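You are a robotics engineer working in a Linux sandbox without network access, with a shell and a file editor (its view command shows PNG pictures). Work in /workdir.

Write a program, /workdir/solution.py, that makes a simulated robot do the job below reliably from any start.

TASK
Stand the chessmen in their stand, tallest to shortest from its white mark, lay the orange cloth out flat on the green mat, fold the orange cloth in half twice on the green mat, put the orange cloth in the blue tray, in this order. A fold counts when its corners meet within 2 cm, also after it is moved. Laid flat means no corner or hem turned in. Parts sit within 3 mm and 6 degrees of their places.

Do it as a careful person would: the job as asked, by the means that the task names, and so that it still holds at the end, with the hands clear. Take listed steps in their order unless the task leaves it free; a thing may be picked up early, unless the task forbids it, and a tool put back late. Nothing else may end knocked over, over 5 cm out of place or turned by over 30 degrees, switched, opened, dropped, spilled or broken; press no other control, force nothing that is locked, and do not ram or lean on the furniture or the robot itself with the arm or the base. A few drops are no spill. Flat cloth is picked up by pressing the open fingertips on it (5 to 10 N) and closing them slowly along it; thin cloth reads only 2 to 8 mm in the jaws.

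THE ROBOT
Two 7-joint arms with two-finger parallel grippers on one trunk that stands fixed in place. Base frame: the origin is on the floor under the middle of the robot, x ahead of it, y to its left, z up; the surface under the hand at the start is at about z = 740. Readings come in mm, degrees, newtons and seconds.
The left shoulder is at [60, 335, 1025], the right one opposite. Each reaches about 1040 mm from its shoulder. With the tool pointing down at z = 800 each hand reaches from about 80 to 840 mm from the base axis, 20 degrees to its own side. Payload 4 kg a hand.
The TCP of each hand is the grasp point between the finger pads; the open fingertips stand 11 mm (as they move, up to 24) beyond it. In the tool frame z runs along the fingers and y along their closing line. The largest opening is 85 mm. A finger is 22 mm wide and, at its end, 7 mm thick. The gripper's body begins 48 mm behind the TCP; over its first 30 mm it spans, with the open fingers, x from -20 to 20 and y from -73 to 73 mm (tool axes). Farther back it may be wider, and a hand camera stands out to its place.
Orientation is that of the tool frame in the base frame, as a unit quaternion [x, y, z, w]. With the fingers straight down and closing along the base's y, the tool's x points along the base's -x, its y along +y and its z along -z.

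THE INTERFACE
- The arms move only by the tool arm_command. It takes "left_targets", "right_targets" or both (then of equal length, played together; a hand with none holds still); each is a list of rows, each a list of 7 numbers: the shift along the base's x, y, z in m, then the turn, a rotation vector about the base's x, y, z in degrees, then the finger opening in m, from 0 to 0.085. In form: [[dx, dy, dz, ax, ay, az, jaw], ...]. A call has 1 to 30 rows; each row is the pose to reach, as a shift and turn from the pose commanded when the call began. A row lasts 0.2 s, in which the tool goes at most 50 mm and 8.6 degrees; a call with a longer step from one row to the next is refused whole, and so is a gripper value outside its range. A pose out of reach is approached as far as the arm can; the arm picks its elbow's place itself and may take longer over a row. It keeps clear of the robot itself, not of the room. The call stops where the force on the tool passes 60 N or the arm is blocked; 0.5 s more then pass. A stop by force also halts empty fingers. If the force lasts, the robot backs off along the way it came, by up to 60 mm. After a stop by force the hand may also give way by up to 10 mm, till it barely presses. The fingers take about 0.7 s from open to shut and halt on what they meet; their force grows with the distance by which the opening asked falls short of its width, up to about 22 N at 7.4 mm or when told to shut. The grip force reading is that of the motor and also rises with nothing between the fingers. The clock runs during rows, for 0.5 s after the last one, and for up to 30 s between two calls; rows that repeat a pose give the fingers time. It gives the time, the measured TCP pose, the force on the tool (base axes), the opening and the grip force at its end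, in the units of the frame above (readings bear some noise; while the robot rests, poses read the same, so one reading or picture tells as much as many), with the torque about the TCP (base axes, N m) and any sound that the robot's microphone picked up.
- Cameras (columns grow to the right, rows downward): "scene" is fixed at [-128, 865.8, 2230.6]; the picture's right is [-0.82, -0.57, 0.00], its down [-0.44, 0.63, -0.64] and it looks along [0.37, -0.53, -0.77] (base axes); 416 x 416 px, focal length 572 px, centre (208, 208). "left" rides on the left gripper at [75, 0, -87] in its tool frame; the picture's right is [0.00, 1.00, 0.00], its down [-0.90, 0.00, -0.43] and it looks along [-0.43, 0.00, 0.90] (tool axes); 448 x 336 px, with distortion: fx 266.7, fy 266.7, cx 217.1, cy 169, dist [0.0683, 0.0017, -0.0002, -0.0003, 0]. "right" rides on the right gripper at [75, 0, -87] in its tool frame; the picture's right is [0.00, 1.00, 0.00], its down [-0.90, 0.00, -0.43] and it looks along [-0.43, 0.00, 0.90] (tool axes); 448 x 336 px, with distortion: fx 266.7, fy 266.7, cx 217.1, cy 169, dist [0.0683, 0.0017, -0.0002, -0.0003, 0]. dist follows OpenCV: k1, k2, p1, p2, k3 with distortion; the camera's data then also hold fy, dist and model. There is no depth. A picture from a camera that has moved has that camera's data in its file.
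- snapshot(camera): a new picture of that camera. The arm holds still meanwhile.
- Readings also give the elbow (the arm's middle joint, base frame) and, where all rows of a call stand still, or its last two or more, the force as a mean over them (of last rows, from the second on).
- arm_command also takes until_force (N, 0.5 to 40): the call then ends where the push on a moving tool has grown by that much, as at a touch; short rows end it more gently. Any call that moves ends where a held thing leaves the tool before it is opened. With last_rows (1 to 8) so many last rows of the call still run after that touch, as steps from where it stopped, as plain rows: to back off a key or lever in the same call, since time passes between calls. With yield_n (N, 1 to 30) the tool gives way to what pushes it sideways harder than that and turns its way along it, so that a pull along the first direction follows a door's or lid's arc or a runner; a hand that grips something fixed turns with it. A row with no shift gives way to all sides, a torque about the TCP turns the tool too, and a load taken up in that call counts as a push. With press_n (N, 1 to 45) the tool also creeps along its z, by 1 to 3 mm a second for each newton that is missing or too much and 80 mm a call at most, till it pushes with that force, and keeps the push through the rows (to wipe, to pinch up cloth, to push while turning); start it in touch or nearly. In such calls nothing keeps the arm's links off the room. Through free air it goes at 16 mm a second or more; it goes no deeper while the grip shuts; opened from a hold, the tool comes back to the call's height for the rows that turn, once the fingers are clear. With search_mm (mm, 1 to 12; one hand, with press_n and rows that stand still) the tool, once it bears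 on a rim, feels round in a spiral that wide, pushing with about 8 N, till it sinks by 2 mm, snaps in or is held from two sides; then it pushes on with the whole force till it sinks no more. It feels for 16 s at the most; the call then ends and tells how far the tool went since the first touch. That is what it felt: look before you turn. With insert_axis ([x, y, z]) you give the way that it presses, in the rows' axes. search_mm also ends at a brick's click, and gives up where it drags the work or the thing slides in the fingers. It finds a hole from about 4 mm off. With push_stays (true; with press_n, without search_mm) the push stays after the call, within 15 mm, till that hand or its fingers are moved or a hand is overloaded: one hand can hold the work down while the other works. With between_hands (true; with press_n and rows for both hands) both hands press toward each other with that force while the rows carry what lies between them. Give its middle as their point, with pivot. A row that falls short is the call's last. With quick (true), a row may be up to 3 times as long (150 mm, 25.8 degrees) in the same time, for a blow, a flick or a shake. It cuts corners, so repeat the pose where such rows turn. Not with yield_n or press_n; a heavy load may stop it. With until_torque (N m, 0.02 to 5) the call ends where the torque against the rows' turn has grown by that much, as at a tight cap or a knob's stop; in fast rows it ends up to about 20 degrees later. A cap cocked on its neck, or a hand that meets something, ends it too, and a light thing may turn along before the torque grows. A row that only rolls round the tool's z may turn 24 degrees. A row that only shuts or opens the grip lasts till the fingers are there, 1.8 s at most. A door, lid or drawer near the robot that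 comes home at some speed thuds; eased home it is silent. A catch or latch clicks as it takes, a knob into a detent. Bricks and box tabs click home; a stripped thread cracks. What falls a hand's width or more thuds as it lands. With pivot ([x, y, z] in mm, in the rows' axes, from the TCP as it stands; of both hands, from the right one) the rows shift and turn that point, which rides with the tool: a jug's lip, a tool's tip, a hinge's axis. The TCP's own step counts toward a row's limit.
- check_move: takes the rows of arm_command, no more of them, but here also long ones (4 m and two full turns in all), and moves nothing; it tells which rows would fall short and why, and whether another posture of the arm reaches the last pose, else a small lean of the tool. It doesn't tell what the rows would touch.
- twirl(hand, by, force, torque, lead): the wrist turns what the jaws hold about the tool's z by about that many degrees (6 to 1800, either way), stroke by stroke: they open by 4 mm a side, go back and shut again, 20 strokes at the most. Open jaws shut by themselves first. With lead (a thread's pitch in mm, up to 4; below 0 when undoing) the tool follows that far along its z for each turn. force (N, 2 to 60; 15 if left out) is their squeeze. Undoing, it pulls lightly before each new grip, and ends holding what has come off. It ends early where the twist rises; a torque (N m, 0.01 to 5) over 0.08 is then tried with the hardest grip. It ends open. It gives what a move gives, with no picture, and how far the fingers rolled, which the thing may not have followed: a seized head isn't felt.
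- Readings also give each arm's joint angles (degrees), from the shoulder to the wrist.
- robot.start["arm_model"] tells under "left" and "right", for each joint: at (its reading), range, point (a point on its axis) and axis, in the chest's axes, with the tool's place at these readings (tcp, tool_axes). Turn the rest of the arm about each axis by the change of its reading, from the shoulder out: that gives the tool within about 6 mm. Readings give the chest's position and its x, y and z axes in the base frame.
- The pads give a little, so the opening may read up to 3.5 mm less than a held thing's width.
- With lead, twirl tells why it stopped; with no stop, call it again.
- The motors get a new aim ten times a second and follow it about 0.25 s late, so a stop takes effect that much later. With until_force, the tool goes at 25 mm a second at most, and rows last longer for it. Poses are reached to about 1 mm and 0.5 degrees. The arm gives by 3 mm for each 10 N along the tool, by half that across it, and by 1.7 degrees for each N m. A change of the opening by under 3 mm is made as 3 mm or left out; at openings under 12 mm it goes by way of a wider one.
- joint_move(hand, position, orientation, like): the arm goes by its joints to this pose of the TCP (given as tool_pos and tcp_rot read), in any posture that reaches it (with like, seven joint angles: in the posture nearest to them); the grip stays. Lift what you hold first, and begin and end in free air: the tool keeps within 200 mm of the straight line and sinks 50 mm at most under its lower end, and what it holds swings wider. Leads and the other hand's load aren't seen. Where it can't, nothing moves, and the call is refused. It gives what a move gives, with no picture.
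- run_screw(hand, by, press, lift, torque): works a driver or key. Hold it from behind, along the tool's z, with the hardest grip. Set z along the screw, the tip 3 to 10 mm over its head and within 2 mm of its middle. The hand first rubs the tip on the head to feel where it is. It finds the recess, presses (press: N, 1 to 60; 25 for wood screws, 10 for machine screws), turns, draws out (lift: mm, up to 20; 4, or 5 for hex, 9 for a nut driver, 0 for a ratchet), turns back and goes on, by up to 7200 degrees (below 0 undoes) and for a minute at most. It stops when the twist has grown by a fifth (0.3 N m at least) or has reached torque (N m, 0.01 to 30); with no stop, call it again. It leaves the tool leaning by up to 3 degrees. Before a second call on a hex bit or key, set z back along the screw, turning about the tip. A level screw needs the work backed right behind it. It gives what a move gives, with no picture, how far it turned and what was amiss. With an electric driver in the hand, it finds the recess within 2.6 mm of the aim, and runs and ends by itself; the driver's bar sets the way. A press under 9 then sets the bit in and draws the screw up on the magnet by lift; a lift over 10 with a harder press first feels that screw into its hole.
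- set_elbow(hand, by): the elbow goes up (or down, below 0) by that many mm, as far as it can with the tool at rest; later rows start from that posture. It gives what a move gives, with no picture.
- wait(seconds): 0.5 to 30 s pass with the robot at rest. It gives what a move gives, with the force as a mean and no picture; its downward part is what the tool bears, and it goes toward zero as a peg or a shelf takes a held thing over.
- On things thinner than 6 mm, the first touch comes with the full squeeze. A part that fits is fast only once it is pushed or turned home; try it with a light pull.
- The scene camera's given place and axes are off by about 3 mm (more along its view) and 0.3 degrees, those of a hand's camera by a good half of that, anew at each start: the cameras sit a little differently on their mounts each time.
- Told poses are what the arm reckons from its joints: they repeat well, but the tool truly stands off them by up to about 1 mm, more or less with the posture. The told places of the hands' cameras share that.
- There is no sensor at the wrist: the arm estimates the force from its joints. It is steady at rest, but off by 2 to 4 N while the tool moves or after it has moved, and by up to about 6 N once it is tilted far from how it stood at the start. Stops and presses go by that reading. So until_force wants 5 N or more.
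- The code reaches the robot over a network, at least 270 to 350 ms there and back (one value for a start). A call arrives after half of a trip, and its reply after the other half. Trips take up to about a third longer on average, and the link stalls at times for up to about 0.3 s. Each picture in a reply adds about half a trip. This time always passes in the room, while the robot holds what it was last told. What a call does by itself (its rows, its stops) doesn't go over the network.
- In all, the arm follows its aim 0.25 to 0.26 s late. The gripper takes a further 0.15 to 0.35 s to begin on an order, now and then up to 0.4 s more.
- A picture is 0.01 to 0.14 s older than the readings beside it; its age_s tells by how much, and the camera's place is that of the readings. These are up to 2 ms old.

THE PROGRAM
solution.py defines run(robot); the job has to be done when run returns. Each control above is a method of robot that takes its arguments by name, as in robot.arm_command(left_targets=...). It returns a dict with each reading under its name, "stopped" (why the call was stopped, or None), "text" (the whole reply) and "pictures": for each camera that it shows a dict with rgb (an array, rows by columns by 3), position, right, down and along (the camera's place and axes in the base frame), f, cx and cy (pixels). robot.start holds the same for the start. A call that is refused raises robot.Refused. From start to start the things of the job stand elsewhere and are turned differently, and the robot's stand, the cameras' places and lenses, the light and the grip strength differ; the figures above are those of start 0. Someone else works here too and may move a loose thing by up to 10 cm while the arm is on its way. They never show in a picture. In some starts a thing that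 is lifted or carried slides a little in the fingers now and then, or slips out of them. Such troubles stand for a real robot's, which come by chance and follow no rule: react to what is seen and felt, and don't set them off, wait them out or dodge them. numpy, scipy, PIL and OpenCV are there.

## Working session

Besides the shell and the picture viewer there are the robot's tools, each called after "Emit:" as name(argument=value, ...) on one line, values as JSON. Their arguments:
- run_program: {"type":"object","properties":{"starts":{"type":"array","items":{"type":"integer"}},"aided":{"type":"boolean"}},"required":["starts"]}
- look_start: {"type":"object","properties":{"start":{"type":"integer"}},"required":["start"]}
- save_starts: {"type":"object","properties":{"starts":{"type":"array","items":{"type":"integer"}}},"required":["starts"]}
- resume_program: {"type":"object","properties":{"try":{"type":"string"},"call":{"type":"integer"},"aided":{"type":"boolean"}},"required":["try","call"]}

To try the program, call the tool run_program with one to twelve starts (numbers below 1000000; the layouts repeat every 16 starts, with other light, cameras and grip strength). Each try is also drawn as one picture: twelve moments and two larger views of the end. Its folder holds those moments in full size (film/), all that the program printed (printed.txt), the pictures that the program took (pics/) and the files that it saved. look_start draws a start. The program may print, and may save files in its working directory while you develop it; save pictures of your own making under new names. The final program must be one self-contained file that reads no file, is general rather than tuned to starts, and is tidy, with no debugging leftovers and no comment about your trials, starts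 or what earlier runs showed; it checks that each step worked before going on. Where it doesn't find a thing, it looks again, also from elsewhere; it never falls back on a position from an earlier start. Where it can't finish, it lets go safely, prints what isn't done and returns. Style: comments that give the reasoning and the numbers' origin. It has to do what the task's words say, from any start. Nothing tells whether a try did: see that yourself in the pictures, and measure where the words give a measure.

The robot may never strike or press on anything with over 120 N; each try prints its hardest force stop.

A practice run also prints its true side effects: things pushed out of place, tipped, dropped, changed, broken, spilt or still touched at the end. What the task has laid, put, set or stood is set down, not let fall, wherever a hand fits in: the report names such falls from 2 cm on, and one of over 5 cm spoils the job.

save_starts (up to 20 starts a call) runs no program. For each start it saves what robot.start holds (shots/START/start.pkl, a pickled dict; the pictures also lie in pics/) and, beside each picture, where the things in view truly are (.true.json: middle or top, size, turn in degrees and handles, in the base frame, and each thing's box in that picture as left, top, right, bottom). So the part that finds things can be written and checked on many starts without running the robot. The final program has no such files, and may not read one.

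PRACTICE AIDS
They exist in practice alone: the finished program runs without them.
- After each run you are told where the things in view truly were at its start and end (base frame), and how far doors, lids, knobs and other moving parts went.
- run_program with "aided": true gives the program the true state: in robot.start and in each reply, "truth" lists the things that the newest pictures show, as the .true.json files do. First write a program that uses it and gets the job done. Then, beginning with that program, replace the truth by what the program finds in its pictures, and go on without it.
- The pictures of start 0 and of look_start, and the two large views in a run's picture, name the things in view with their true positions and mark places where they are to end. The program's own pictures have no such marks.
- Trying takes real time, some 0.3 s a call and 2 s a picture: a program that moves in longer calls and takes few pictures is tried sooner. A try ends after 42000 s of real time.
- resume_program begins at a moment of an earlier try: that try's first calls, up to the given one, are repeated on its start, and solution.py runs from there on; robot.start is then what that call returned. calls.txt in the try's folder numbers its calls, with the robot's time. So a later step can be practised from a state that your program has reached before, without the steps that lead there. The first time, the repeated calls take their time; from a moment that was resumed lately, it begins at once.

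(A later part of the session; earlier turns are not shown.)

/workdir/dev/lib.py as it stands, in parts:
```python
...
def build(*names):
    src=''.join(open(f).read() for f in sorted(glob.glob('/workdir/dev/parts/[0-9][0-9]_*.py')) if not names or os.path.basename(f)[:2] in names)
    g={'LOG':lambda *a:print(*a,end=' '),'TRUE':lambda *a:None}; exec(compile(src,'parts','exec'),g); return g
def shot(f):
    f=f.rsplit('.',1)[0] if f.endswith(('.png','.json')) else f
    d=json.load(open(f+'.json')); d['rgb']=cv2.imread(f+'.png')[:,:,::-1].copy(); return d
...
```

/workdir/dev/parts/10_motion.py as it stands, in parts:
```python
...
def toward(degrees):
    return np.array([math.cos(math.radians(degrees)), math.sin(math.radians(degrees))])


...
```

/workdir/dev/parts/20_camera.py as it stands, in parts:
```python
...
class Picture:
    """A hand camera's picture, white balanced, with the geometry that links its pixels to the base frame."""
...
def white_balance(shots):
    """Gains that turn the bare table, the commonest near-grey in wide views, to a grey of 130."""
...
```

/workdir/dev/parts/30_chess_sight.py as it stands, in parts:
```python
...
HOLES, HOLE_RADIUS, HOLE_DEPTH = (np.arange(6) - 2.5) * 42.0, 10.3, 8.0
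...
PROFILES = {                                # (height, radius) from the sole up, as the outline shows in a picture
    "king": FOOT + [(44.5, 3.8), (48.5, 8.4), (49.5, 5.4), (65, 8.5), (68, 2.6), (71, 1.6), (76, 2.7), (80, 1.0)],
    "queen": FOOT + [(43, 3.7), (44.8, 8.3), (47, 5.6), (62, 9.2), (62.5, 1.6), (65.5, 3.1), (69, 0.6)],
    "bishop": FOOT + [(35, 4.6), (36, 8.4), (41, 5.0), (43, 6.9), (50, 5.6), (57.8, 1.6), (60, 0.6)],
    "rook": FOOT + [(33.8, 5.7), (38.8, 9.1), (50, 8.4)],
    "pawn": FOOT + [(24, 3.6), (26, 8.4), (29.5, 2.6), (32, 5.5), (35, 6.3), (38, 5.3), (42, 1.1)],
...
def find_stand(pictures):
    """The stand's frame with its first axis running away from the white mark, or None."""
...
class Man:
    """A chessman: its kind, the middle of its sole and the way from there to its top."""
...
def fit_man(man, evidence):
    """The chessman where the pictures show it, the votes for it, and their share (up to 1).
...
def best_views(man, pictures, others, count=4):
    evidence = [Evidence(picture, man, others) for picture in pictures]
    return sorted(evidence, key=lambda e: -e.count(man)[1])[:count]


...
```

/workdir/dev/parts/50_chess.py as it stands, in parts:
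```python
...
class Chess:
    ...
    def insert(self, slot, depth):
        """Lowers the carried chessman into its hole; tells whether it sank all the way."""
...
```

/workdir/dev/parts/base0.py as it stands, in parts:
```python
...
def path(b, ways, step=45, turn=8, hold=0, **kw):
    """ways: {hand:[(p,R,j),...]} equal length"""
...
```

```bash
cd /workdir; for s in 24 27 35 37; do echo "== $s"; grep -E "^(down|LOOK|lies|carry|raised|put|mat)" runs/030_start$s/log.txt | cut -c1-130; done; echo == 25; grep -vE "guess|rings|^closed|^above|>" runs/030_start25/log.txt | cut -c1-210 | head -75
```

```text
== 24
mat [[512. 18.5] 0.20] leaflet [[688. 324.] 0.00]
down king t79 [567. 455.2 818. ] w17.2 -8.30 [0 0] | [[[565. 350. 750.] -91.00] [[567. 456. 792.] 0]]
down queen t101 [564.7 412.5 813.9] w18.4 -8.10 [0 0] | [[[565. 350. 750.] -91.00] [[566. 414. 787.] 2]]
down bishop t122 [564.5 369.9 803.5] w16.8 -8.20 [0 0] | [[[565. 350. 750.] -91.00] [[565. 372. 782.] 2]]
down rook t143 [563.5 328.8 804.5] w18.8 -8.30 [0 0] | [[[565. 350. 750.] -91.00] [[564. 330. 777.] 1]]
down pawn t164 [563.7 286.6 797.7] w16.8 -8.00 [0 0] | [[[565. 350. 750.] -91.00] [[564. 288. 773.] 0] [[467. 489. 761.] 0]]
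down pawn t185 [562.7 244.7 797.9] w16.8 -8.10 [0 0] | [[[565. 350. 750.] -91.00] [[564. 288. 773.] 0] [[563. 246. 773.] 0]]
== 27
mat [[560.5 -28. ] 0.20] leaflet [[740. 276.] 0.00]
down king t94 [607. 426.3 817.7] w17.2 -8.00 [0 0] | [[[603. 321. 750.] -92.00] [[607. 426. 792.] 0]]
down queen t117 [605.5 383.9 813.9] w18.3 -8.00 [0 0] | [[[603. 321. 750.] -92.00] [[606. 384. 787.] 1]]
down bishop t138 [604. 342.5 804.4] w16.8 -7.80 [0 0] | [[[603. 321. 750.] -92.00] [[604. 342. 782.] 1]]
down rook t160 [603. 300.2 803.7] w18.8 -8.00 [0 0] | [[[603. 321. 750.] -92.00] [[603. 300. 777.] 2]]
down pawn t183 [600.1 257.2 797.9] w16.4 -8.00 [0 0] | [[[603. 321. 750.] -92.00] [[600. 257. 773.] 1] [[432. 379. 761.] 0]]
down pawn t207 [599. 215.7 797.8] w16.8 -8.00 [0 0] | [[[603. 321. 750.] -92.00] [[600. 257. 773.] 0] [[599. 216. 773.] 0]]
== 35
mat [[461. 69.5] -0.20] leaflet [[640. 380.] 0.00]
down king t81 [553.7 330. 818.1] w17.1 -8.10 [0 0] | [[[556. 436. 750.] 88.00] [[553. 331. 792.] 1]]
down queen t102 [555.8 371.3 813.2] w18.5 -8.00 [0 0] | [[[556. 436. 750.] 88.00] [[555. 373. 787.] 1]]
down bishop t123 [557.8 414.2 804. ] w16.8 -8.00 [0 0] | [[[556. 436. 750.] 88.00] [[557. 415. 782.] 3]]
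down rook t144 [559.6 456.2 803.8] w18.9 -8.10 [0 0] | [[[556. 436. 750.] 88.00] [[558. 457. 777.] 2]]
down pawn t166 [559.3 498.7 797.5] w16.8 -7.90 [0 0] | [[[556. 436. 750.] 88.00] [[385. 316. 761.] 0] [[559. 499. 773.] 0]]
down pawn t188 [560.5 539.6 798.2] w16.8 -7.90 [0 0] | [[[556. 436. 750.] 88.00] [[560. 541. 773.] 0] [[559. 499. 773.] 0]]
down pawn t240 [562.7 542.7 799.1] w16.8 -6.25 [0 0] | [[[556. 436. 750.] 88.00] [[562. 544. 774.] 13] [[558. 499. 773.] 0]]
== 37
mat [[509. 18.] 0.00] leaflet [[692. 324.] 0.00]
down king t81 [637.4 326.8 817.5] w17.2 -7.80 [0 0] | [[[575. 412. 750.] 126.00] [[636. 328. 792.] 0]]
down queen t104 [613.7 360.3 813.6] w18.3 -8.30 [0 0] | [[[575. 412. 750.] 126.00] [[612. 361. 787.] 1]]
down bishop t126 [589.3 394.5 803.9] w16.8 -8.10 [0 0] | [[[575. 412. 750.] 126.00] [[588. 395. 782.] 2]]
down rook t149 [564.7 429.2 804.6] w18.3 -8.10 [0 0] | [[[575. 412. 750.] 126.00] [[563. 430. 777.] 2]]
down pawn t172 [539.2 462. 796.8] w16.8 -8.00 [0 0] | [[[575. 412. 750.] 126.00] [[538. 464. 773.] 0] [[353. 429. 761.] 0]]
down pawn t195 [515.2 496.6 798.3] w16.8 -8.00 [0 0] | [[[575. 412. 750.] 126.00] [[538. 464. 773.] 0] [[514. 498. 773.] 1]]
LOOK AGAIN the stand isn't in view brass t214 [515.6 402.9 1060. ] w85.3 | [[[575. 412. 750.] 126.00] [[636. 327. 792.] 0] [[612. 
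== 25
mat [[509. 68.5] 0.00] leaflet [[688. 372.] 0.00]
row brass t73 [362.2 441.7 858.7] w85.1 [[king [337.8 308.3 780. ] 0.00] [queen [383.5 496.3 774.5] 0.00] [bishop [386.8 266.6 770. ] 0.00] [rook [434.8 277.3 765. ] 0.00] [pawn [429.1 339.5 761. ] 0.00] [pawn 
hover king t76 [336.9 308.4 871. ] w31.9 [337.8 308.5 780. ] 0.90 81.51 30.83 | [[[566. 415. 750.] -94.00] [[338. 311. 780.] 0]]
LOOK AGAIN stopped in row 4 (left hand): the held thing left the tool; the commanded pose is now the measured one brass t84 [467.1 424.4 914.4] w0.0 | [[[566. 415. 750.] -94.00] [[463. 457. 756.] 105] [[385. 50
 lying [462.7 448.9 749. ] king [467.7 454.6 749. ] [0.5 0.8 0. ] 0.83
row brass t126 [433.3 467.2 858.6] w85.1 [[king [467.7 454.6 749. ] 90.00] [queen [384.6 496.5 774.5] 0.00] [bishop [387.3 266.7 770. ] 0.00] [rook [435.1 277.6 765. ] 0.00] [pawn [429.6 340. 761. ] 0.00] [pawn
hover queen t129 [384.3 497. 871. ] w31.9 [384.1 497.2 774.5] 0.92 78.45 65.89 | [[[566. 415. 750.] -94.00] [[385. 500. 775.] 0]]
over queen t142 [570.6 474.9 847.5] w18.5 [-0.6 0. ] 87.08 | [[[566. 415. 750.] -94.00] [[571. 478. 820.] 0]]
down queen t147 [570.4 475.2 813.9] w18.5 -8.20 [0 0] | [[[566. 415. 750.] -94.00] [[571. 478. 787.] 0]]
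hover bishop t153 [387.6 267.1 871.4] w32.3 [387. 266.7 770. ] 0.87 75.21 10.21 | [[[566. 415. 750.] -94.00] [[388. 269. 770.] 0]]
over bishop t165 [567.5 433.5 837.2] w16.7 [0.1 0. ] 87.89 | [[[566. 415. 750.] -94.00] [[568. 436. 815.] 0]]
down bishop t170 [567.8 433.2 803.6] w16.7 -8.20 [0 0] | [[[566. 415. 750.] -94.00] [[568. 436. 782.] 0]]
hover rook t176 [434.9 277.8 872. ] w31.9 [435.6 277.3 765. ] 0.86 78.30 21.28 | [[[566. 415. 750.] -94.00] [[436. 280. 765.] 0]]
LOOK AGAIN stopped in row 4 (left hand): the held thing left the tool; the commanded pose is now the measured one brass t182 [435. 277.2 900.2] w0.0 | [[[566. 415. 750.] -94.00] [[467. 456. 750.] 91] [[571. 478
 lying [462.7 449.2 749. ] king [467.9 454.5 749. ] [0.5 0.8 0. ] 0.82
 lying [490.9 291.9 749. ] rook [492.1 291.9 749. ] [0.9 0.4 0. ] 0.87
row brass t241 [475.4 322.8 858.5] w85.1 [[king [467.9 454.5 749. ] 90.00] [queen [568.3 475.5 786.5] 0.00] [bishop [567.2 434.7 782. ] 0.00] [rook [492.1 291.9 749. ] 90.00] [pawn [429.7 340. 761. ] 0.00] [paw
hover pawn t244 [429.2 340. 871.1] w31.7 [429.4 339.5 761. ] 0.88 77.77 38.94 | [[[566. 415. 750.] -94.00] [[430. 342. 761.] 0] [[489. 267. 761.] 0]]
over pawn t255 [561.6 349.8 831.4] w16.7 [-0.4 -0.7] 83.35 | [[[566. 415. 750.] -94.00] [[562. 353. 806.] 1] [[489. 267. 761.] 0]]
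LOOK AGAIN stopped in row 4 (left hand): the held thing left the tool; the commanded pose is now the measured one brass t257 [562.6 348. 817.5] w0.0 | [[[566. 415. 750.] -94.00] [[467. 456. 750.] 91] [[571. 478
 lying [462.5 449.1 749. ] king [468. 454.8 749. ] [0.5 0.8 0. ] 0.84
row brass t318 [433.2 468.2 858.7] w85.1 [[king [468. 454.8 749. ] 90.00] [queen [568.1 476.1 786.5] 0.00] [bishop [566.6 434.6 782. ] 0.00] [rook [477.4 284.4 765. ] 0.00] [pawn [562.3 350.2 773. ] 0.00] [pawn
hover rook t320 [477.1 284. 870.4] w31.9 [484.4 272.9 765. ] 0.76 115.08 4.11 | [[[566. 415. 750.] -94.00] [[491. 294. 750.] 91]]
LOOK AGAIN the rook isn't where it was brass t320 [477.1 284. 870.4] w31.9 | [[[566. 415. 750.] -94.00] [[467. 456. 750.] 91] [[571. 478. 787.] 0] [[568. 436. 782.] 0] [[491. 294. 750.] 91] [[562. 352. 773.] 0]
 lying [462.9 448.7 749. ] king [467.6 454.5 749. ] [0.5 0.8 0. ] 0.81
 lying [489.7 293.3 749. ] rook [491.9 291.8 749. ] [0.9 0.4 0. ] 0.88
row brass t378 [479.6 327.2 858.9] w85.1 [[king [467.6 454.5 749. ] 90.00] [queen [568.7 476.2 786.5] 0.00] [bishop [567. 434.5 782. ] 0.00] [rook [491.9 291.8 749. ] 90.00] [pawn [562.5 350.3 773. ] 0.00] [paw
hover pawn t380 [488.5 264.8 870.3] w32.3 [489.4 264.7 761. ] 0.91 117.71 9.14 | [[[566. 415. 750.] -94.00] [[562. 352. 773.] 0] [[489. 267. 761.] 0]]
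over pawn t392 [559.3 307.6 831.2] w16.5 [-0.8 1.3] 83.68 | [[[566. 415. 750.] -94.00] [[562. 352. 773.] 0] [[560. 309. 805.] 0]]
down pawn t397 [559. 308.6 798.9] w16.5 -7.30 [0 0] | [[[566. 415. 750.] -94.00] [[562. 352. 773.] 0] [[559. 310. 773.] 0]]
lies king t403 [437.7 473.1 858.1] w85.1 [468.1 454.5 749. ] [0.5 0.8 0. ] 0.80 | [[[566. 415. 750.] -94.00] [[467. 456. 750.] 91]]
carry king t403 [437.7 473.1 858.1] w85.1 [473.6 462.8 766. ] 56.91 28.87 | [[[566. 415. 750.] -94.00] [[467. 456. 750.] 91]]
lies king t429 [539.6 167.5 859.4] w84.7 [504.2 179.1 753. ] [0.3 1. 0. ] 0.95 | [[[566. 415. 750.] -94.00] [[506. 179. 754.] 91]]
raised king t444 [502.3 172.7 815.2] w16.7 | [[[566. 415. 750.] -94.00] [[507. 189. 797.] 2]]
put king t447 [502.2 171.9 802.9] w16.5 0.02 | [[[566. 415. 750.] -94.00] [[507. 188. 784.] 1]]
hover king t452 [507.7 189.3 871.2] w31.9 [506.5 185.2 784. ] 0.97 78.88 79.52 | [[[566. 415. 750.] -94.00] [[507. 187. 784.] 0]]
over king t464 [572.5 517.1 849.5] w17.2 [1.4 0.2] 86.51 | [[[566. 415. 750.] -94.00] [[573. 519. 824.] 0]]
down king t469 [574.1 517. 817.5] w17.2 -8.10 [0 0] | [[[566. 415. 750.] -94.00] [[574. 520. 792.] 0]]
lies rook t474 [476.4 322.7 858.1] w85.1 [491.9 291.8 749. ] [0.9 0.4 0. ] 0.84 | [[[566. 415. 750.] -94.00] [[491. 294. 750.] 91]]
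carry rook t474 [476.4 322.7 858.1] w85.1 [476.3 285.2 766. ] 22.84 39.44 | [[[566. 415. 750.] -94.00] [[491. 294. 750.] 91]]
lies rook t497 [507.6 195. 858.1] w85.1 [471.2 204.9 753. ] [0.3 1. 0. ] 0.95 | [[[566. 415. 750.] -94.00] [[473. 206. 754.] 91]]
raised rook t512 [471.4 204.6 806.9] w18.7 | [[[566. 415. 750.] -94.00] [[477. 221. 781.] 1]]
put rook t515 [470.3 204.8 795.3] w18.7 0.42 | [[[566. 415. 750.] -94.00] [[476. 221. 769.] 1]]
hover rook t520 [476.7 221.9 870.8] w31.9 [475.5 218. 769. ] 0.95 81.71 64.52 | [[[566. 415. 750.] -94.00] [[476. 221. 769.] 0]]
LOOK AGAIN stopped in row 3 (left hand): the held thing left the tool; the commanded pose is now the measured one brass t526 [475.2 218.1 899.7] w0.0 | [[[566. 415. 750.] -94.00] [[574. 520. 792.] 0] [[571. 478
row brass t557 [520.7 485.3 858.3] w85.1 [[king [567.2 474.6 791.9] 10.81] [queen [574.1 519.7 786.5] 0.00] [bishop [566.4 434.7 782. ] 0.00] [rook [478.9 220.4 769. ] 0.00] [pawn [561.4 350.5 773. ] 0.00] [paw
hover queen t562 [573.5 520.2 871.6] w32.3 [573.6 517.4 786.5] 0.95 81.76 27.23 | [[[566. 415. 750.] -94.00] [[571. 478. 787.] 0]]
hover king t580 [553.2 467.6 874.3] w32.3 [570.2 474.6 791.9] 0.82 77.55 20.53 | [[[566. 415. 750.] -94.00] [[589. 192. 784.] 0]]
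over king t593 [576.3 516.4 851.6] w18.5 [2.8 2.9] 86.68 | [[[568. 414. 750.] -95.00] [[589. 192. 784.] 0]]
down king t598 [579.1 518.8 818.3] w18.5 -7.92 [0 0] | [[[568. 414. 750.] -95.00] [[589. 192. 784.] 0]]
hover queen t603 [588.9 187.8 870.2] w31.7 [588.8 190.2 778.5] 0.97 81.52 73.17 | [[[568. 414. 750.] -95.00] [[577. 519. 787.] 0]]
over queen t615 [572.2 474. 847.7] w17.2 [0.5 1.2] 87.57 | [[[568. 414. 750.] -95.00] [[577. 519. 787.] 0]]
down queen t619 [573.4 475.5 823.2] w17.2 1.00 [0 0] | [[[568. 414. 750.] -95.00] [[577. 519. 787.] 0]]
over queen t622 [573.1 473.9 848. ] w17.2 [-0.5 0.4] 87.57 | [[[568. 414. 750.] -95.00] [[577. 519. 787.] 0]]
down queen t626 [573.1 474.8 815.6] w17.2 -7.60 [0 0] | [[[568. 414. 750.] -95.00] [[577. 519. 787.] 0]]
hover rook t632 [478.4 220.9 870.7] w31.7 [479.7 219.1 769. ] 0.95 81.70 64.05 | [[[568. 414. 750.] -95.00] [[480. 222. 769.] 0]]
over rook t645 [565.5 390.2 836.7] w18.7 [0.6 -0.1] 83.27 | [[[568. 414. 750.] -95.00] [[566. 394. 810.] 0]]
down rook t650 [566.5 390.2 803.8] w18.7 -7.90 [0 0] | [[[568. 414. 750.] -95.00] [[567. 394. 777.] 0]]
row brass t686 [625. 506. 858.8] w84.7 [[king [572.3 475.7 792. ] 0.00] [queen [576.9 517.1 786.5] 0.00] [bishop [569. 433.7 782. ] 0.00] [rook [566. 391.8 777. ] 0.00] [pawn [562.3 349.8 773. ] 0.00] [pawn [55
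hover queen t691 [577.5 516.2 870.7] w31.9 [576.4 516.6 786.5] 0.96 81.41 21.69 | [[[568. 414. 750.] -95.00] [[577. 519. 787.] 0]]
hover king t708 [572.2 475.6 870.2] w32.3 [572.8 475.5 792. ] 0.97 82.36 23.72 | [[[568. 414. 750.] -95.00] [[573. 478. 792.] 0]]
over king t720 [576. 515.8 851.2] w17.2 [0.3 1.6] 86.11 | [[[568. 414. 750.] -95.00] [[576. 518. 826.] 0]]
down king t725 [576.6 517.7 817.7] w17.2 -8.00 [0 0] | [[[568. 414. 750.] -95.00] [[577. 520. 792.] 1]]
hover queen t731 [589.1 187.8 870.3] w31.7 [590. 188.2 778.5] 0.97 81.52 73.17 | [[[568. 414. 750.] -95.00] [[590. 191. 779.] 0]]
over queen t743 [573. 474.2 848. ] w18.5 [0.3 1.6] 87.32 | [[[568. 414. 750.] -95.00] [[573. 476. 820.] 1]]
down queen t747 [573.7 475.7 814.6] w18.5 -8.20 [0 0] | [[[568. 414. 750.] -95.00] [[574. 477. 787.] 0]]
row brass t781 [521.5 528.6 858.8] w85.1 [[king [574.3 517.7 792. ] 0.00] [queen [571.1 475.3 786.5] 0.00] [bishop [568.1 434.1 782. ] 0.00] [rook [564.1 391.9 777. ] 0.00] [pawn [562.2 350.6 773. ] 0.00] [pawn
```

```bash
cd /workdir && grep -E "^(down|LOOK|lies|carry|raised|put|mat|hover)" runs/030_start39/log.txt | cut -c1-175 | head -60; echo; cat runs/030_start*/log.txt | grep guess | awk '{for(i=1;i<=NF;i++){if($i=="share")s=$(i+1); if($i=="tilt")t=$(i+1)}; if(t>5) print}' | cut -c1-150 | head -30; cat runs/030_start*/log.txt | grep guess | awk '{for(i=1;i<=NF;i++){if($i=="share")s=$(i+1)}; printf "%.1f\n", int(s*20)/2}' | sort -n | uniq -c | tr '\n' ' '
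```

```text
mat [[511. -81.] 0.00] leaflet [[692. 220.] 0.00]
hover king t62 [459.7 173.7 871.1] w32.4 [460.3 174.7 780. ] 0.90 80.10 42.02 | [[[632. 274. 750.] 83.00] [[460. 176. 780.] 0]]
down king t78 [618.1 168.6 818.4] w17.2 -7.80 [0 0] | [[[632. 274. 750.] 83.00] [[618. 170. 792.] 0]]
hover queen t83 [509.8 405.7 870.9] w31.6 [510.5 406.8 774.5] 0.92 80.94 90.29 | [[[632. 274. 750.] 83.00] [[511. 408. 775.] 0]]
down queen t100 [624.3 210.1 813.3] w17.9 -8.00 [0 0] | [[[632. 274. 750.] 83.00] [[624. 212. 787.] 0]]
hover bishop t106 [389.4 121.8 870.5] w32.4 [388.9 121.2 770. ] 0.85 78.99 96.20 | [[[632. 274. 750.] 83.00] [[389. 122. 770.] 0]]
down bishop t124 [629.6 251.5 804.3] w16.4 -7.80 [0 0] | [[[632. 274. 750.] 83.00] [[629. 253. 782.] 1]]
hover rook t130 [339.1 296.4 871.1] w31.6 [337.7 297.5 765. ] 0.87 79.24 109.31 | [[[632. 274. 750.] 83.00] [[338. 299. 765.] 0]]
down rook t147 [635. 294.4 804.3] w18.5 -7.70 [0 0] | [[[632. 274. 750.] 83.00] [[635. 295. 777.] 0]]
hover pawn t153 [480.1 280.5 871.6] w31.6 [480.3 280.9 761. ] 0.87 79.63 89.21 | [[[632. 274. 750.] 83.00] [[520. 131. 761.] 0] [[480. 282. 761.] 0]]
down pawn t170 [640.8 335.9 798. ] w16.8 -7.80 [0 0] | [[[632. 274. 750.] 83.00] [[520. 131. 761.] 0] [[640. 337. 773.] 0]]
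hover pawn t175 [519.6 130.2 870.9] w31.6 [519.8 130.4 761. ] 0.87 78.00 40.97 | [[[632. 274. 750.] 83.00] [[520. 131. 761.] 0] [[640. 337. 773.] 0]]
down pawn t192 [646.2 377.7 798.5] w16.8 -8.00 [0 0] | [[[632. 274. 750.] 83.00] [[646. 378. 773.] 1] [[641. 337. 773.] 0]]
hover pawn t233 [629.7 360.1 874.6] w31.6 [645.2 376.5 773. ] 0.93 81.49 10.42 | [[[632. 274. 750.] 83.00] [[646. 378. 773.] 0] [[641. 337. 773.] 0]]
down pawn t248 [647.3 378.5 800. ] w16.8 -6.10 [0 0] | [[[632. 274. 750.] 83.00] [[647. 381. 775.] 12] [[640. 337. 773.] 0]]
hover pawn t286 [660.1 399.5 874.1] w32.0 [647.1 380.8 773. ] 0.93 31.18 11.07 | [[[632. 274. 750.] 83.00] [[647. 381. 775.] 12] [[640. 337. 773.] 0]]
down pawn t303 [644. 379.1 796.5] w16.4 -9.61 [0 0] | [[[631. 275. 750.] 83.00] [[644. 379. 773.] 1] [[639. 338. 773.] 0]]
hover pawn t338 [602.5 341.5 876.6] w31.6 [640.7 375. 773. ] 0.90 61.77 7.46 | [[[631. 275. 750.] 83.00] [[644. 379. 773.] 0] [[639. 338. 773.] 0]]
down pawn t354 [643.2 381.3 803.1] w16.8 -3.11 [0 0] | [[[629. 275. 750.] 84.00] [[643. 386. 776.] 27] [[636. 338. 773.] 0]]
down pawn t360 [642.4 381.3 803. ] w16.8 -3.21 [0 0] | [[[628. 275. 750.] 84.00] [[642. 386. 776.] 27] [[635. 338. 773.] 0]]
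down pawn t367 [641.8 381.8 802.9] w16.8 -3.31 [1.30 0] | [[[628. 275. 750.] 84.00] [[641. 386. 776.] 27] [[634. 338. 773.] 0]]
down pawn t374 [641.5 381.4 803.7] w16.8 -2.51 [-1.30 0] | [[[628. 275. 750.] 84.00] [[641. 386. 777.] 28] [[634. 338. 773.] 0]]
down pawn t380 [641.3 382. 803. ] w16.8 -3.21 [0 0] | [[[628. 275. 750.] 84.00] [[641. 386. 776.] 28] [[634. 338. 773.] 0]]
down pawn t387 [640.1 382.2 802.8] w16.8 -3.41 [0 1.30] | [[[627. 275. 750.] 85.00] [[640. 387. 776.] 29] [[633. 338. 773.] 0]]
down pawn t394 [639. 382.3 802.8] w16.8 -3.41 [0 -1.30] | [[[626. 275. 750.] 85.00] [[638. 387. 776.] 29] [[632. 338. 773.] 0]]
down pawn t401 [639. 383.2 802.2] w16.8 -4.01 [2.60 0] | [[[626. 275. 750.] 85.00] [[638. 387. 775.] 32] [[632. 338. 773.] 0]]
down pawn t409 [637.6 380.7 804.2] w16.8 -2.01 [-2.60 0] | [[[626. 275. 750.] 85.00] [[637. 385. 778.] 33] [[632. 338. 773.] 0]]
LOOK AGAIN the pawn doesn't go into its hole brass t419 [591.2 39.2 871.5] w32.0 | [[[626. 275. 750.] 85.00] [[617. 171. 792.] 0] [[621. 213. 787.] 0] [[625. 254. 782.] 0] [[6
lies pawn t465 [575.5 78.5 858.3] w85.2 [603.8 58.3 753. ] [0.5 0.8 0. ] 0.95 | [[[626. 275. 750.] 85.00] [[603. 59. 753.] 95] [[632. 338. 773.] 0]]
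carry pawn t465 [575.5 78.5 858.3] w85.2 [607. 63.4 770. ] 58.07 42.62 | [[[626. 275. 750.] 85.00] [[603. 59. 753.] 95] [[632. 338. 773.] 0]]
lies pawn t488 [478.7 53.3 858.6] w85.2 [508.4 33.4 753. ] [0.6 0.8 0. ] 0.94 | [[[626. 275. 750.] 85.00] [[507. 34. 753.] 95] [[632. 338. 773.] 0]]
raised pawn t503 [502.3 23.8 791.2] w16.8 | [[[626. 275. 750.] 85.00] [[512. 39. 776.] 5] [[632. 338. 773.] 0]]
put pawn t505 [502.2 24.2 781.5] w16.8 1.62 | [[[626. 275. 750.] 85.00] [[512. 39. 766.] 5] [[632. 338. 773.] 0]]
hover pawn t511 [512.1 38.4 871.7] w32.0 [510.2 37.1 765. ] 0.95 78.71 114.65 | [[[626. 275. 750.] 85.00] [[510. 38. 765.] 0] [[632. 338. 773.] 0]]
down pawn t528 [636. 379.1 797.5] w16.4 -8.00 [0 0] | [[[626. 275. 750.] 85.00] [[635. 380. 773.] 0] [[632. 338. 773.] 0]]
hover pawn t565 [616.3 363.4 873.7] w32.4 [634.4 378.2 773. ] 0.94 66.73 10.59 | [[[626. 275. 750.] 85.00] [[635. 380. 773.] 0] [[632. 338. 773.] 0]]
down pawn t580 [635.6 381.2 799.7] w16.8 -6.59 [0 0] | [[[625. 275. 750.] 86.00] [[635. 383. 774.] 13] [[630. 338. 773.] 0]]
hover pawn t618 [623.3 370.4 873.9] w31.6 [633.1 378.6 773. ] 0.94 81.58 11.82 | [[[625. 275. 750.] 86.00] [[633. 379. 773.] 0] [[630. 338. 773.] 0]]
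down pawn t633 [633.2 380.1 798.2] w16.8 -7.62 [0 0] | [[[624. 275. 750.] 86.00] [[633. 381. 774.] 6] [[628. 338. 773.] 0]]
hover pawn t666 [619. 367.5 874. ] w32.0 [631. 378.8 773. ] 0.93 81.68 11.08 | [[[624. 275. 750.] 86.00] [[631. 380. 773.] 0] [[628. 338. 773.] 0]]
down pawn t681 [632.5 380.5 799.1] w16.8 -7.33 [0 0] | [[[624. 275. 750.] 86.00] [[632. 382. 774.] 8] [[628. 338. 773.] 0]]
hover pawn t722 [616. 369.6 874.5] w32.4 [629.8 378.6 773. ] 0.93 81.63 10.90 | [[[624. 275. 750.] 86.00] [[630. 380. 773.] 0] [[628. 338. 773.] 0]]
down pawn t737 [632.4 380. 797.9] w16.8 -7.48 [0 0] | [[[623. 275. 750.] 86.00] [[631. 382. 774.] 8] [[628. 338. 773.] 0]]
hover pawn t772 [615.8 366.6 874.9] w32.4 [629.9 379.2 773. ] 0.93 81.69 10.66 | [[[623. 275. 750.] 86.00] [[630. 380. 773.] 0] [[628. 338. 773.] 0]]
down pawn t788 [630.3 381.5 797.7] w16.8 -7.61 [0 0] | [[[622. 275. 750.] 87.00] [[630. 382. 774.] 9] [[626. 338. 773.] 0]]
hover pawn t821 [608.3 364.1 875.5] w31.6 [627.1 378.8 773. ] 0.94 66.73 10.58 | [[[622. 275. 750.] 87.00] [[628. 380. 773.] 0] [[626. 338. 773.] 0]]
down pawn t837 [627.4 381.7 800.3] w16.8 -5.58 [0 0] | [[[621. 275. 750.] 87.00] [[627. 383. 775.] 12] [[624. 338. 773.] 0]]
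down pawn t844 [627.2 381.5 800.1] w16.8 -5.78 [0 0] | [[[621. 275. 750.] 87.00] [[627. 383. 775.] 12] [[624. 338. 773.] 0]]
down pawn t850 [629.4 384.6 805.7] w16.8 -0.18 [1.30 0] | [[[622. 278. 750.] 87.00] [[629. 386. 781.] 9] [[625. 341. 773.] 0]]
down pawn t858 [629.2 383.7 799.1] w16.8 -6.78 [-1.30 0] | [[[622. 278. 750.] 87.00] [[628. 385. 774.] 9] [[625. 341. 773.] 0]]

 guess [571.7 516.8 752. ] pawn [555.5 511.4 752. ] share -0.65 tilt 36.19 [-1279.3 -1132.8 -455.3 -688.5 0. ]
 guess [572.1 516.9 752. ] pawn [559.4 520.8 752. ] share -0.66 tilt 60.41 [-1280.1 -1114.2 -442.1 -601. 0. ]
 guess [572.3 517. 752. ] pawn [560.2 500.4 752.8] share -0.40 tilt 15.89 [-1485.5 -1230.6 -455.2 -643.5 0. ]
 guess [569.4 475.4 752. ] king [573.9 478. 752.6] share 0.86 tilt 10.81 [0. -111.9 -1242. -989.9 -1804.4]
 guess [561.5 539.7 752. ] bishop [561.5 539.1 752.6] share 0.77 tilt 13.58 [-510. -559.3 0. -146.5 -20.5]
 guess [645.9 376.5 752. ] pawn [649.5 381.3 752.6] share 0.94 tilt 13.22 [-1031.7 -901.3 -86.5 -346.1 0. ]
 guess [645.7 376.3 752. ] pawn [645.7 377.8 752.5] share 0.92 tilt 12.29 [-2959.5 -2639.8 -1164.3 -1356.1 0. ]
 guess [658. 384. 760.] pawn [639.9 374.5 760.4] share 0.84 tilt 11.26 [-3186.5 -2874.8 -1108.7 -1501.1 0. ]
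 guess [644.4 377.2 752. ] rook [647.7 380.9 754.5] share 0.83 tilt 28.35 [-83. -113.7 -158.2 0. -453.1]
 guess [635.6 378.2 752. ] pawn [639.2 382.9 752.6] share 0.93 tilt 13.74 [-1015.7 -1075.9 -78.3 -330.3 0. ]
 guess [633.8 378.3 752. ] pawn [635.9 381.2 752.2] share 0.91 tilt 7.95 [-1844.2 -1781.7 -596.5 -906.5 0. ]
 guess [631.9 378.5 752. ] pawn [634.5 382. 752.3] share 0.93 tilt 10.07 [-1454.7 -1419.2 -332.9 -583.5 0. ]
 guess [630.8 378.6 752. ] pawn [633.5 381.5 752.3] share 0.92 tilt 9.91 [-1288.5 -1068.1 -368.9 -612.3 0. ]
 guess [638. 184. 760.] pawn [632.4 188.5 760. ] share -0.01 tilt 6.28 [-76.5 -81.2 -54.4 -104.6 0. ]
 guess [630.4 378.2 752. ] pawn [633.1 382. 752.4] share 0.93 tilt 10.86 [-1370.3 -1231.2 -293.5 -546. 0. ]
 guess [628.7 378.4 752. ] pawn [631.7 382.3 752.6] share 0.93 tilt 13.51 [-847.2 -890.2 -111.1 -359.9 0. ]
 guess [627.9 381.7 752. ] pawn [629.2 385.9 752. ] share 0.92 tilt 6.90 [-1607.2 -1600. -694.3 -927.6 0. ]
 guess [628. 194. 760.] pawn [635.4 195.9 760.2] share 0.31 tilt 7.41 [-73.8 -114.3 -24.9 -45.3 0. ]
      1 -8.5       2 -6.5       1 -4.0       1 -0.0       1 0.0       1 1.5       1 2.0       2 2.5       3 3.0       1 3.5       2 4.0       3 4.5       3 5.5       4 6.0       1 7.0       5 7.5      19 8.0      88 8.5      52 9.0       3 9.5 
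```

```bash
cd /workdir && cat > dev/t10.py <<'E'
import sys,time; sys.path.insert(0,'dev')
from lib import *
G=build('10','20','25','30'); globals().update({k:v for k,v in G.items() if not k.startswith('__')})
def stocks(r):
    gains=white_balance([shot(f'runs/{r}/pics/000_left')])
    fs=sorted(glob.glob(f'runs/{r}/pics/*_left.json'))[1:]; z=[json.load(open(f))['position'][2] for f in fs]
    out=[];i=0
    while i<len(fs)-3:
        if min(z[i:i+4])>1100:
            j=i
            while j<len(fs) and z[j]>1100: j+=1
            k=j
            while k<len(fs) and abs(z[k]-946)<3.5: k+=1
            out.append(([Picture(shot(f),85,gains) for f in fs[i:j]],[Picture(shot(f),85,gains) for f in fs[j:k]])); i=k
        else: i+=1
    return out
if __name__=='__main__':
  for r,ks in (('029_start24',[1]),('029_start25',[3]),('030_start39',[1,2,3,6,7]),('030_start35',[1]),('030_start25',[5])):
    S=stocks(r)
    for k in ks:
        wide,close=S[k]; stand=find_stand(wide)
        holes=[stand.out((h,0,752.)) for h in HOLES]
        out=[]
        for sl in ((0,1,5) if '39' not in r else (4,5)):
            h=holes[sl]; ev=best_views(Man('king',h),close,[Man('queen',o) for o in holes if o is not h])
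            t=time.time()
            u=max((fit_man(Man(kd,h),ev) for kd in PROFILES),key=lambda f:f[1])
            l=max((fit_man(Man(kd,h,(*toward(a)*0.27,1)),ev) for kd in PROFILES for a in range(0,360,45)),key=lambda f:f[1])
            out.append('%d: %s %.2f | %s %.2f x%.3f'%(sl,u[0].kind,u[2],l[0].kind,l[2],l[1]/u[1]))
        print(r,k,len(close),'   '.join(out),'%.1fs'%(time.time()-t))
E
python3 dev/t10.py
```

```text
029_start24 1 6 0: rook 0.77 | queen 0.85 x1.234   1: rook 0.72 | queen 0.84 x1.134   5: pawn 0.86 | bishop 0.82 x0.935 1.9s
029_start25 3 12 0: king 0.86 | rook 0.86 x0.870   1: queen 0.89 | rook 0.86 x0.854   5: pawn 0.81 | pawn 0.97 x1.205 2.1s
030_start39 1 8 4: pawn 0.93 | bishop 0.89 x0.930   5: pawn 0.87 | bishop 0.81 x0.960 2.2s
030_start39 2 7 4: pawn 0.89 | bishop 0.77 x0.904   5: pawn 0.92 | pawn 0.88 x1.035 2.2s
030_start39 3 6 4: pawn 0.90 | bishop 0.82 x0.959   5: pawn 0.84 | bishop 0.75 x0.978 2.1s
030_start39 6 7 4: pawn 0.91 | bishop 0.87 x0.983   5: pawn 0.81 | pawn 0.94 x0.969 2.1s
030_start39 7 7 4: pawn 0.93 | bishop 0.88 x0.930   5: pawn 0.86 | bishop 0.80 x0.949 2.4s
030_start35 1 7 0: king 0.93 | rook 0.87 x0.813   1: queen 0.92 | rook 0.85 x0.814   5: pawn 0.90 | bishop 0.85 x0.980 2.5s
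030_start25 5 6 0: king 0.84 | queen 0.75 x0.877   1: queen 0.87 | rook 0.87 x0.896   5: pawn 0.86 | bishop 0.78 x0.904 1.7s
```

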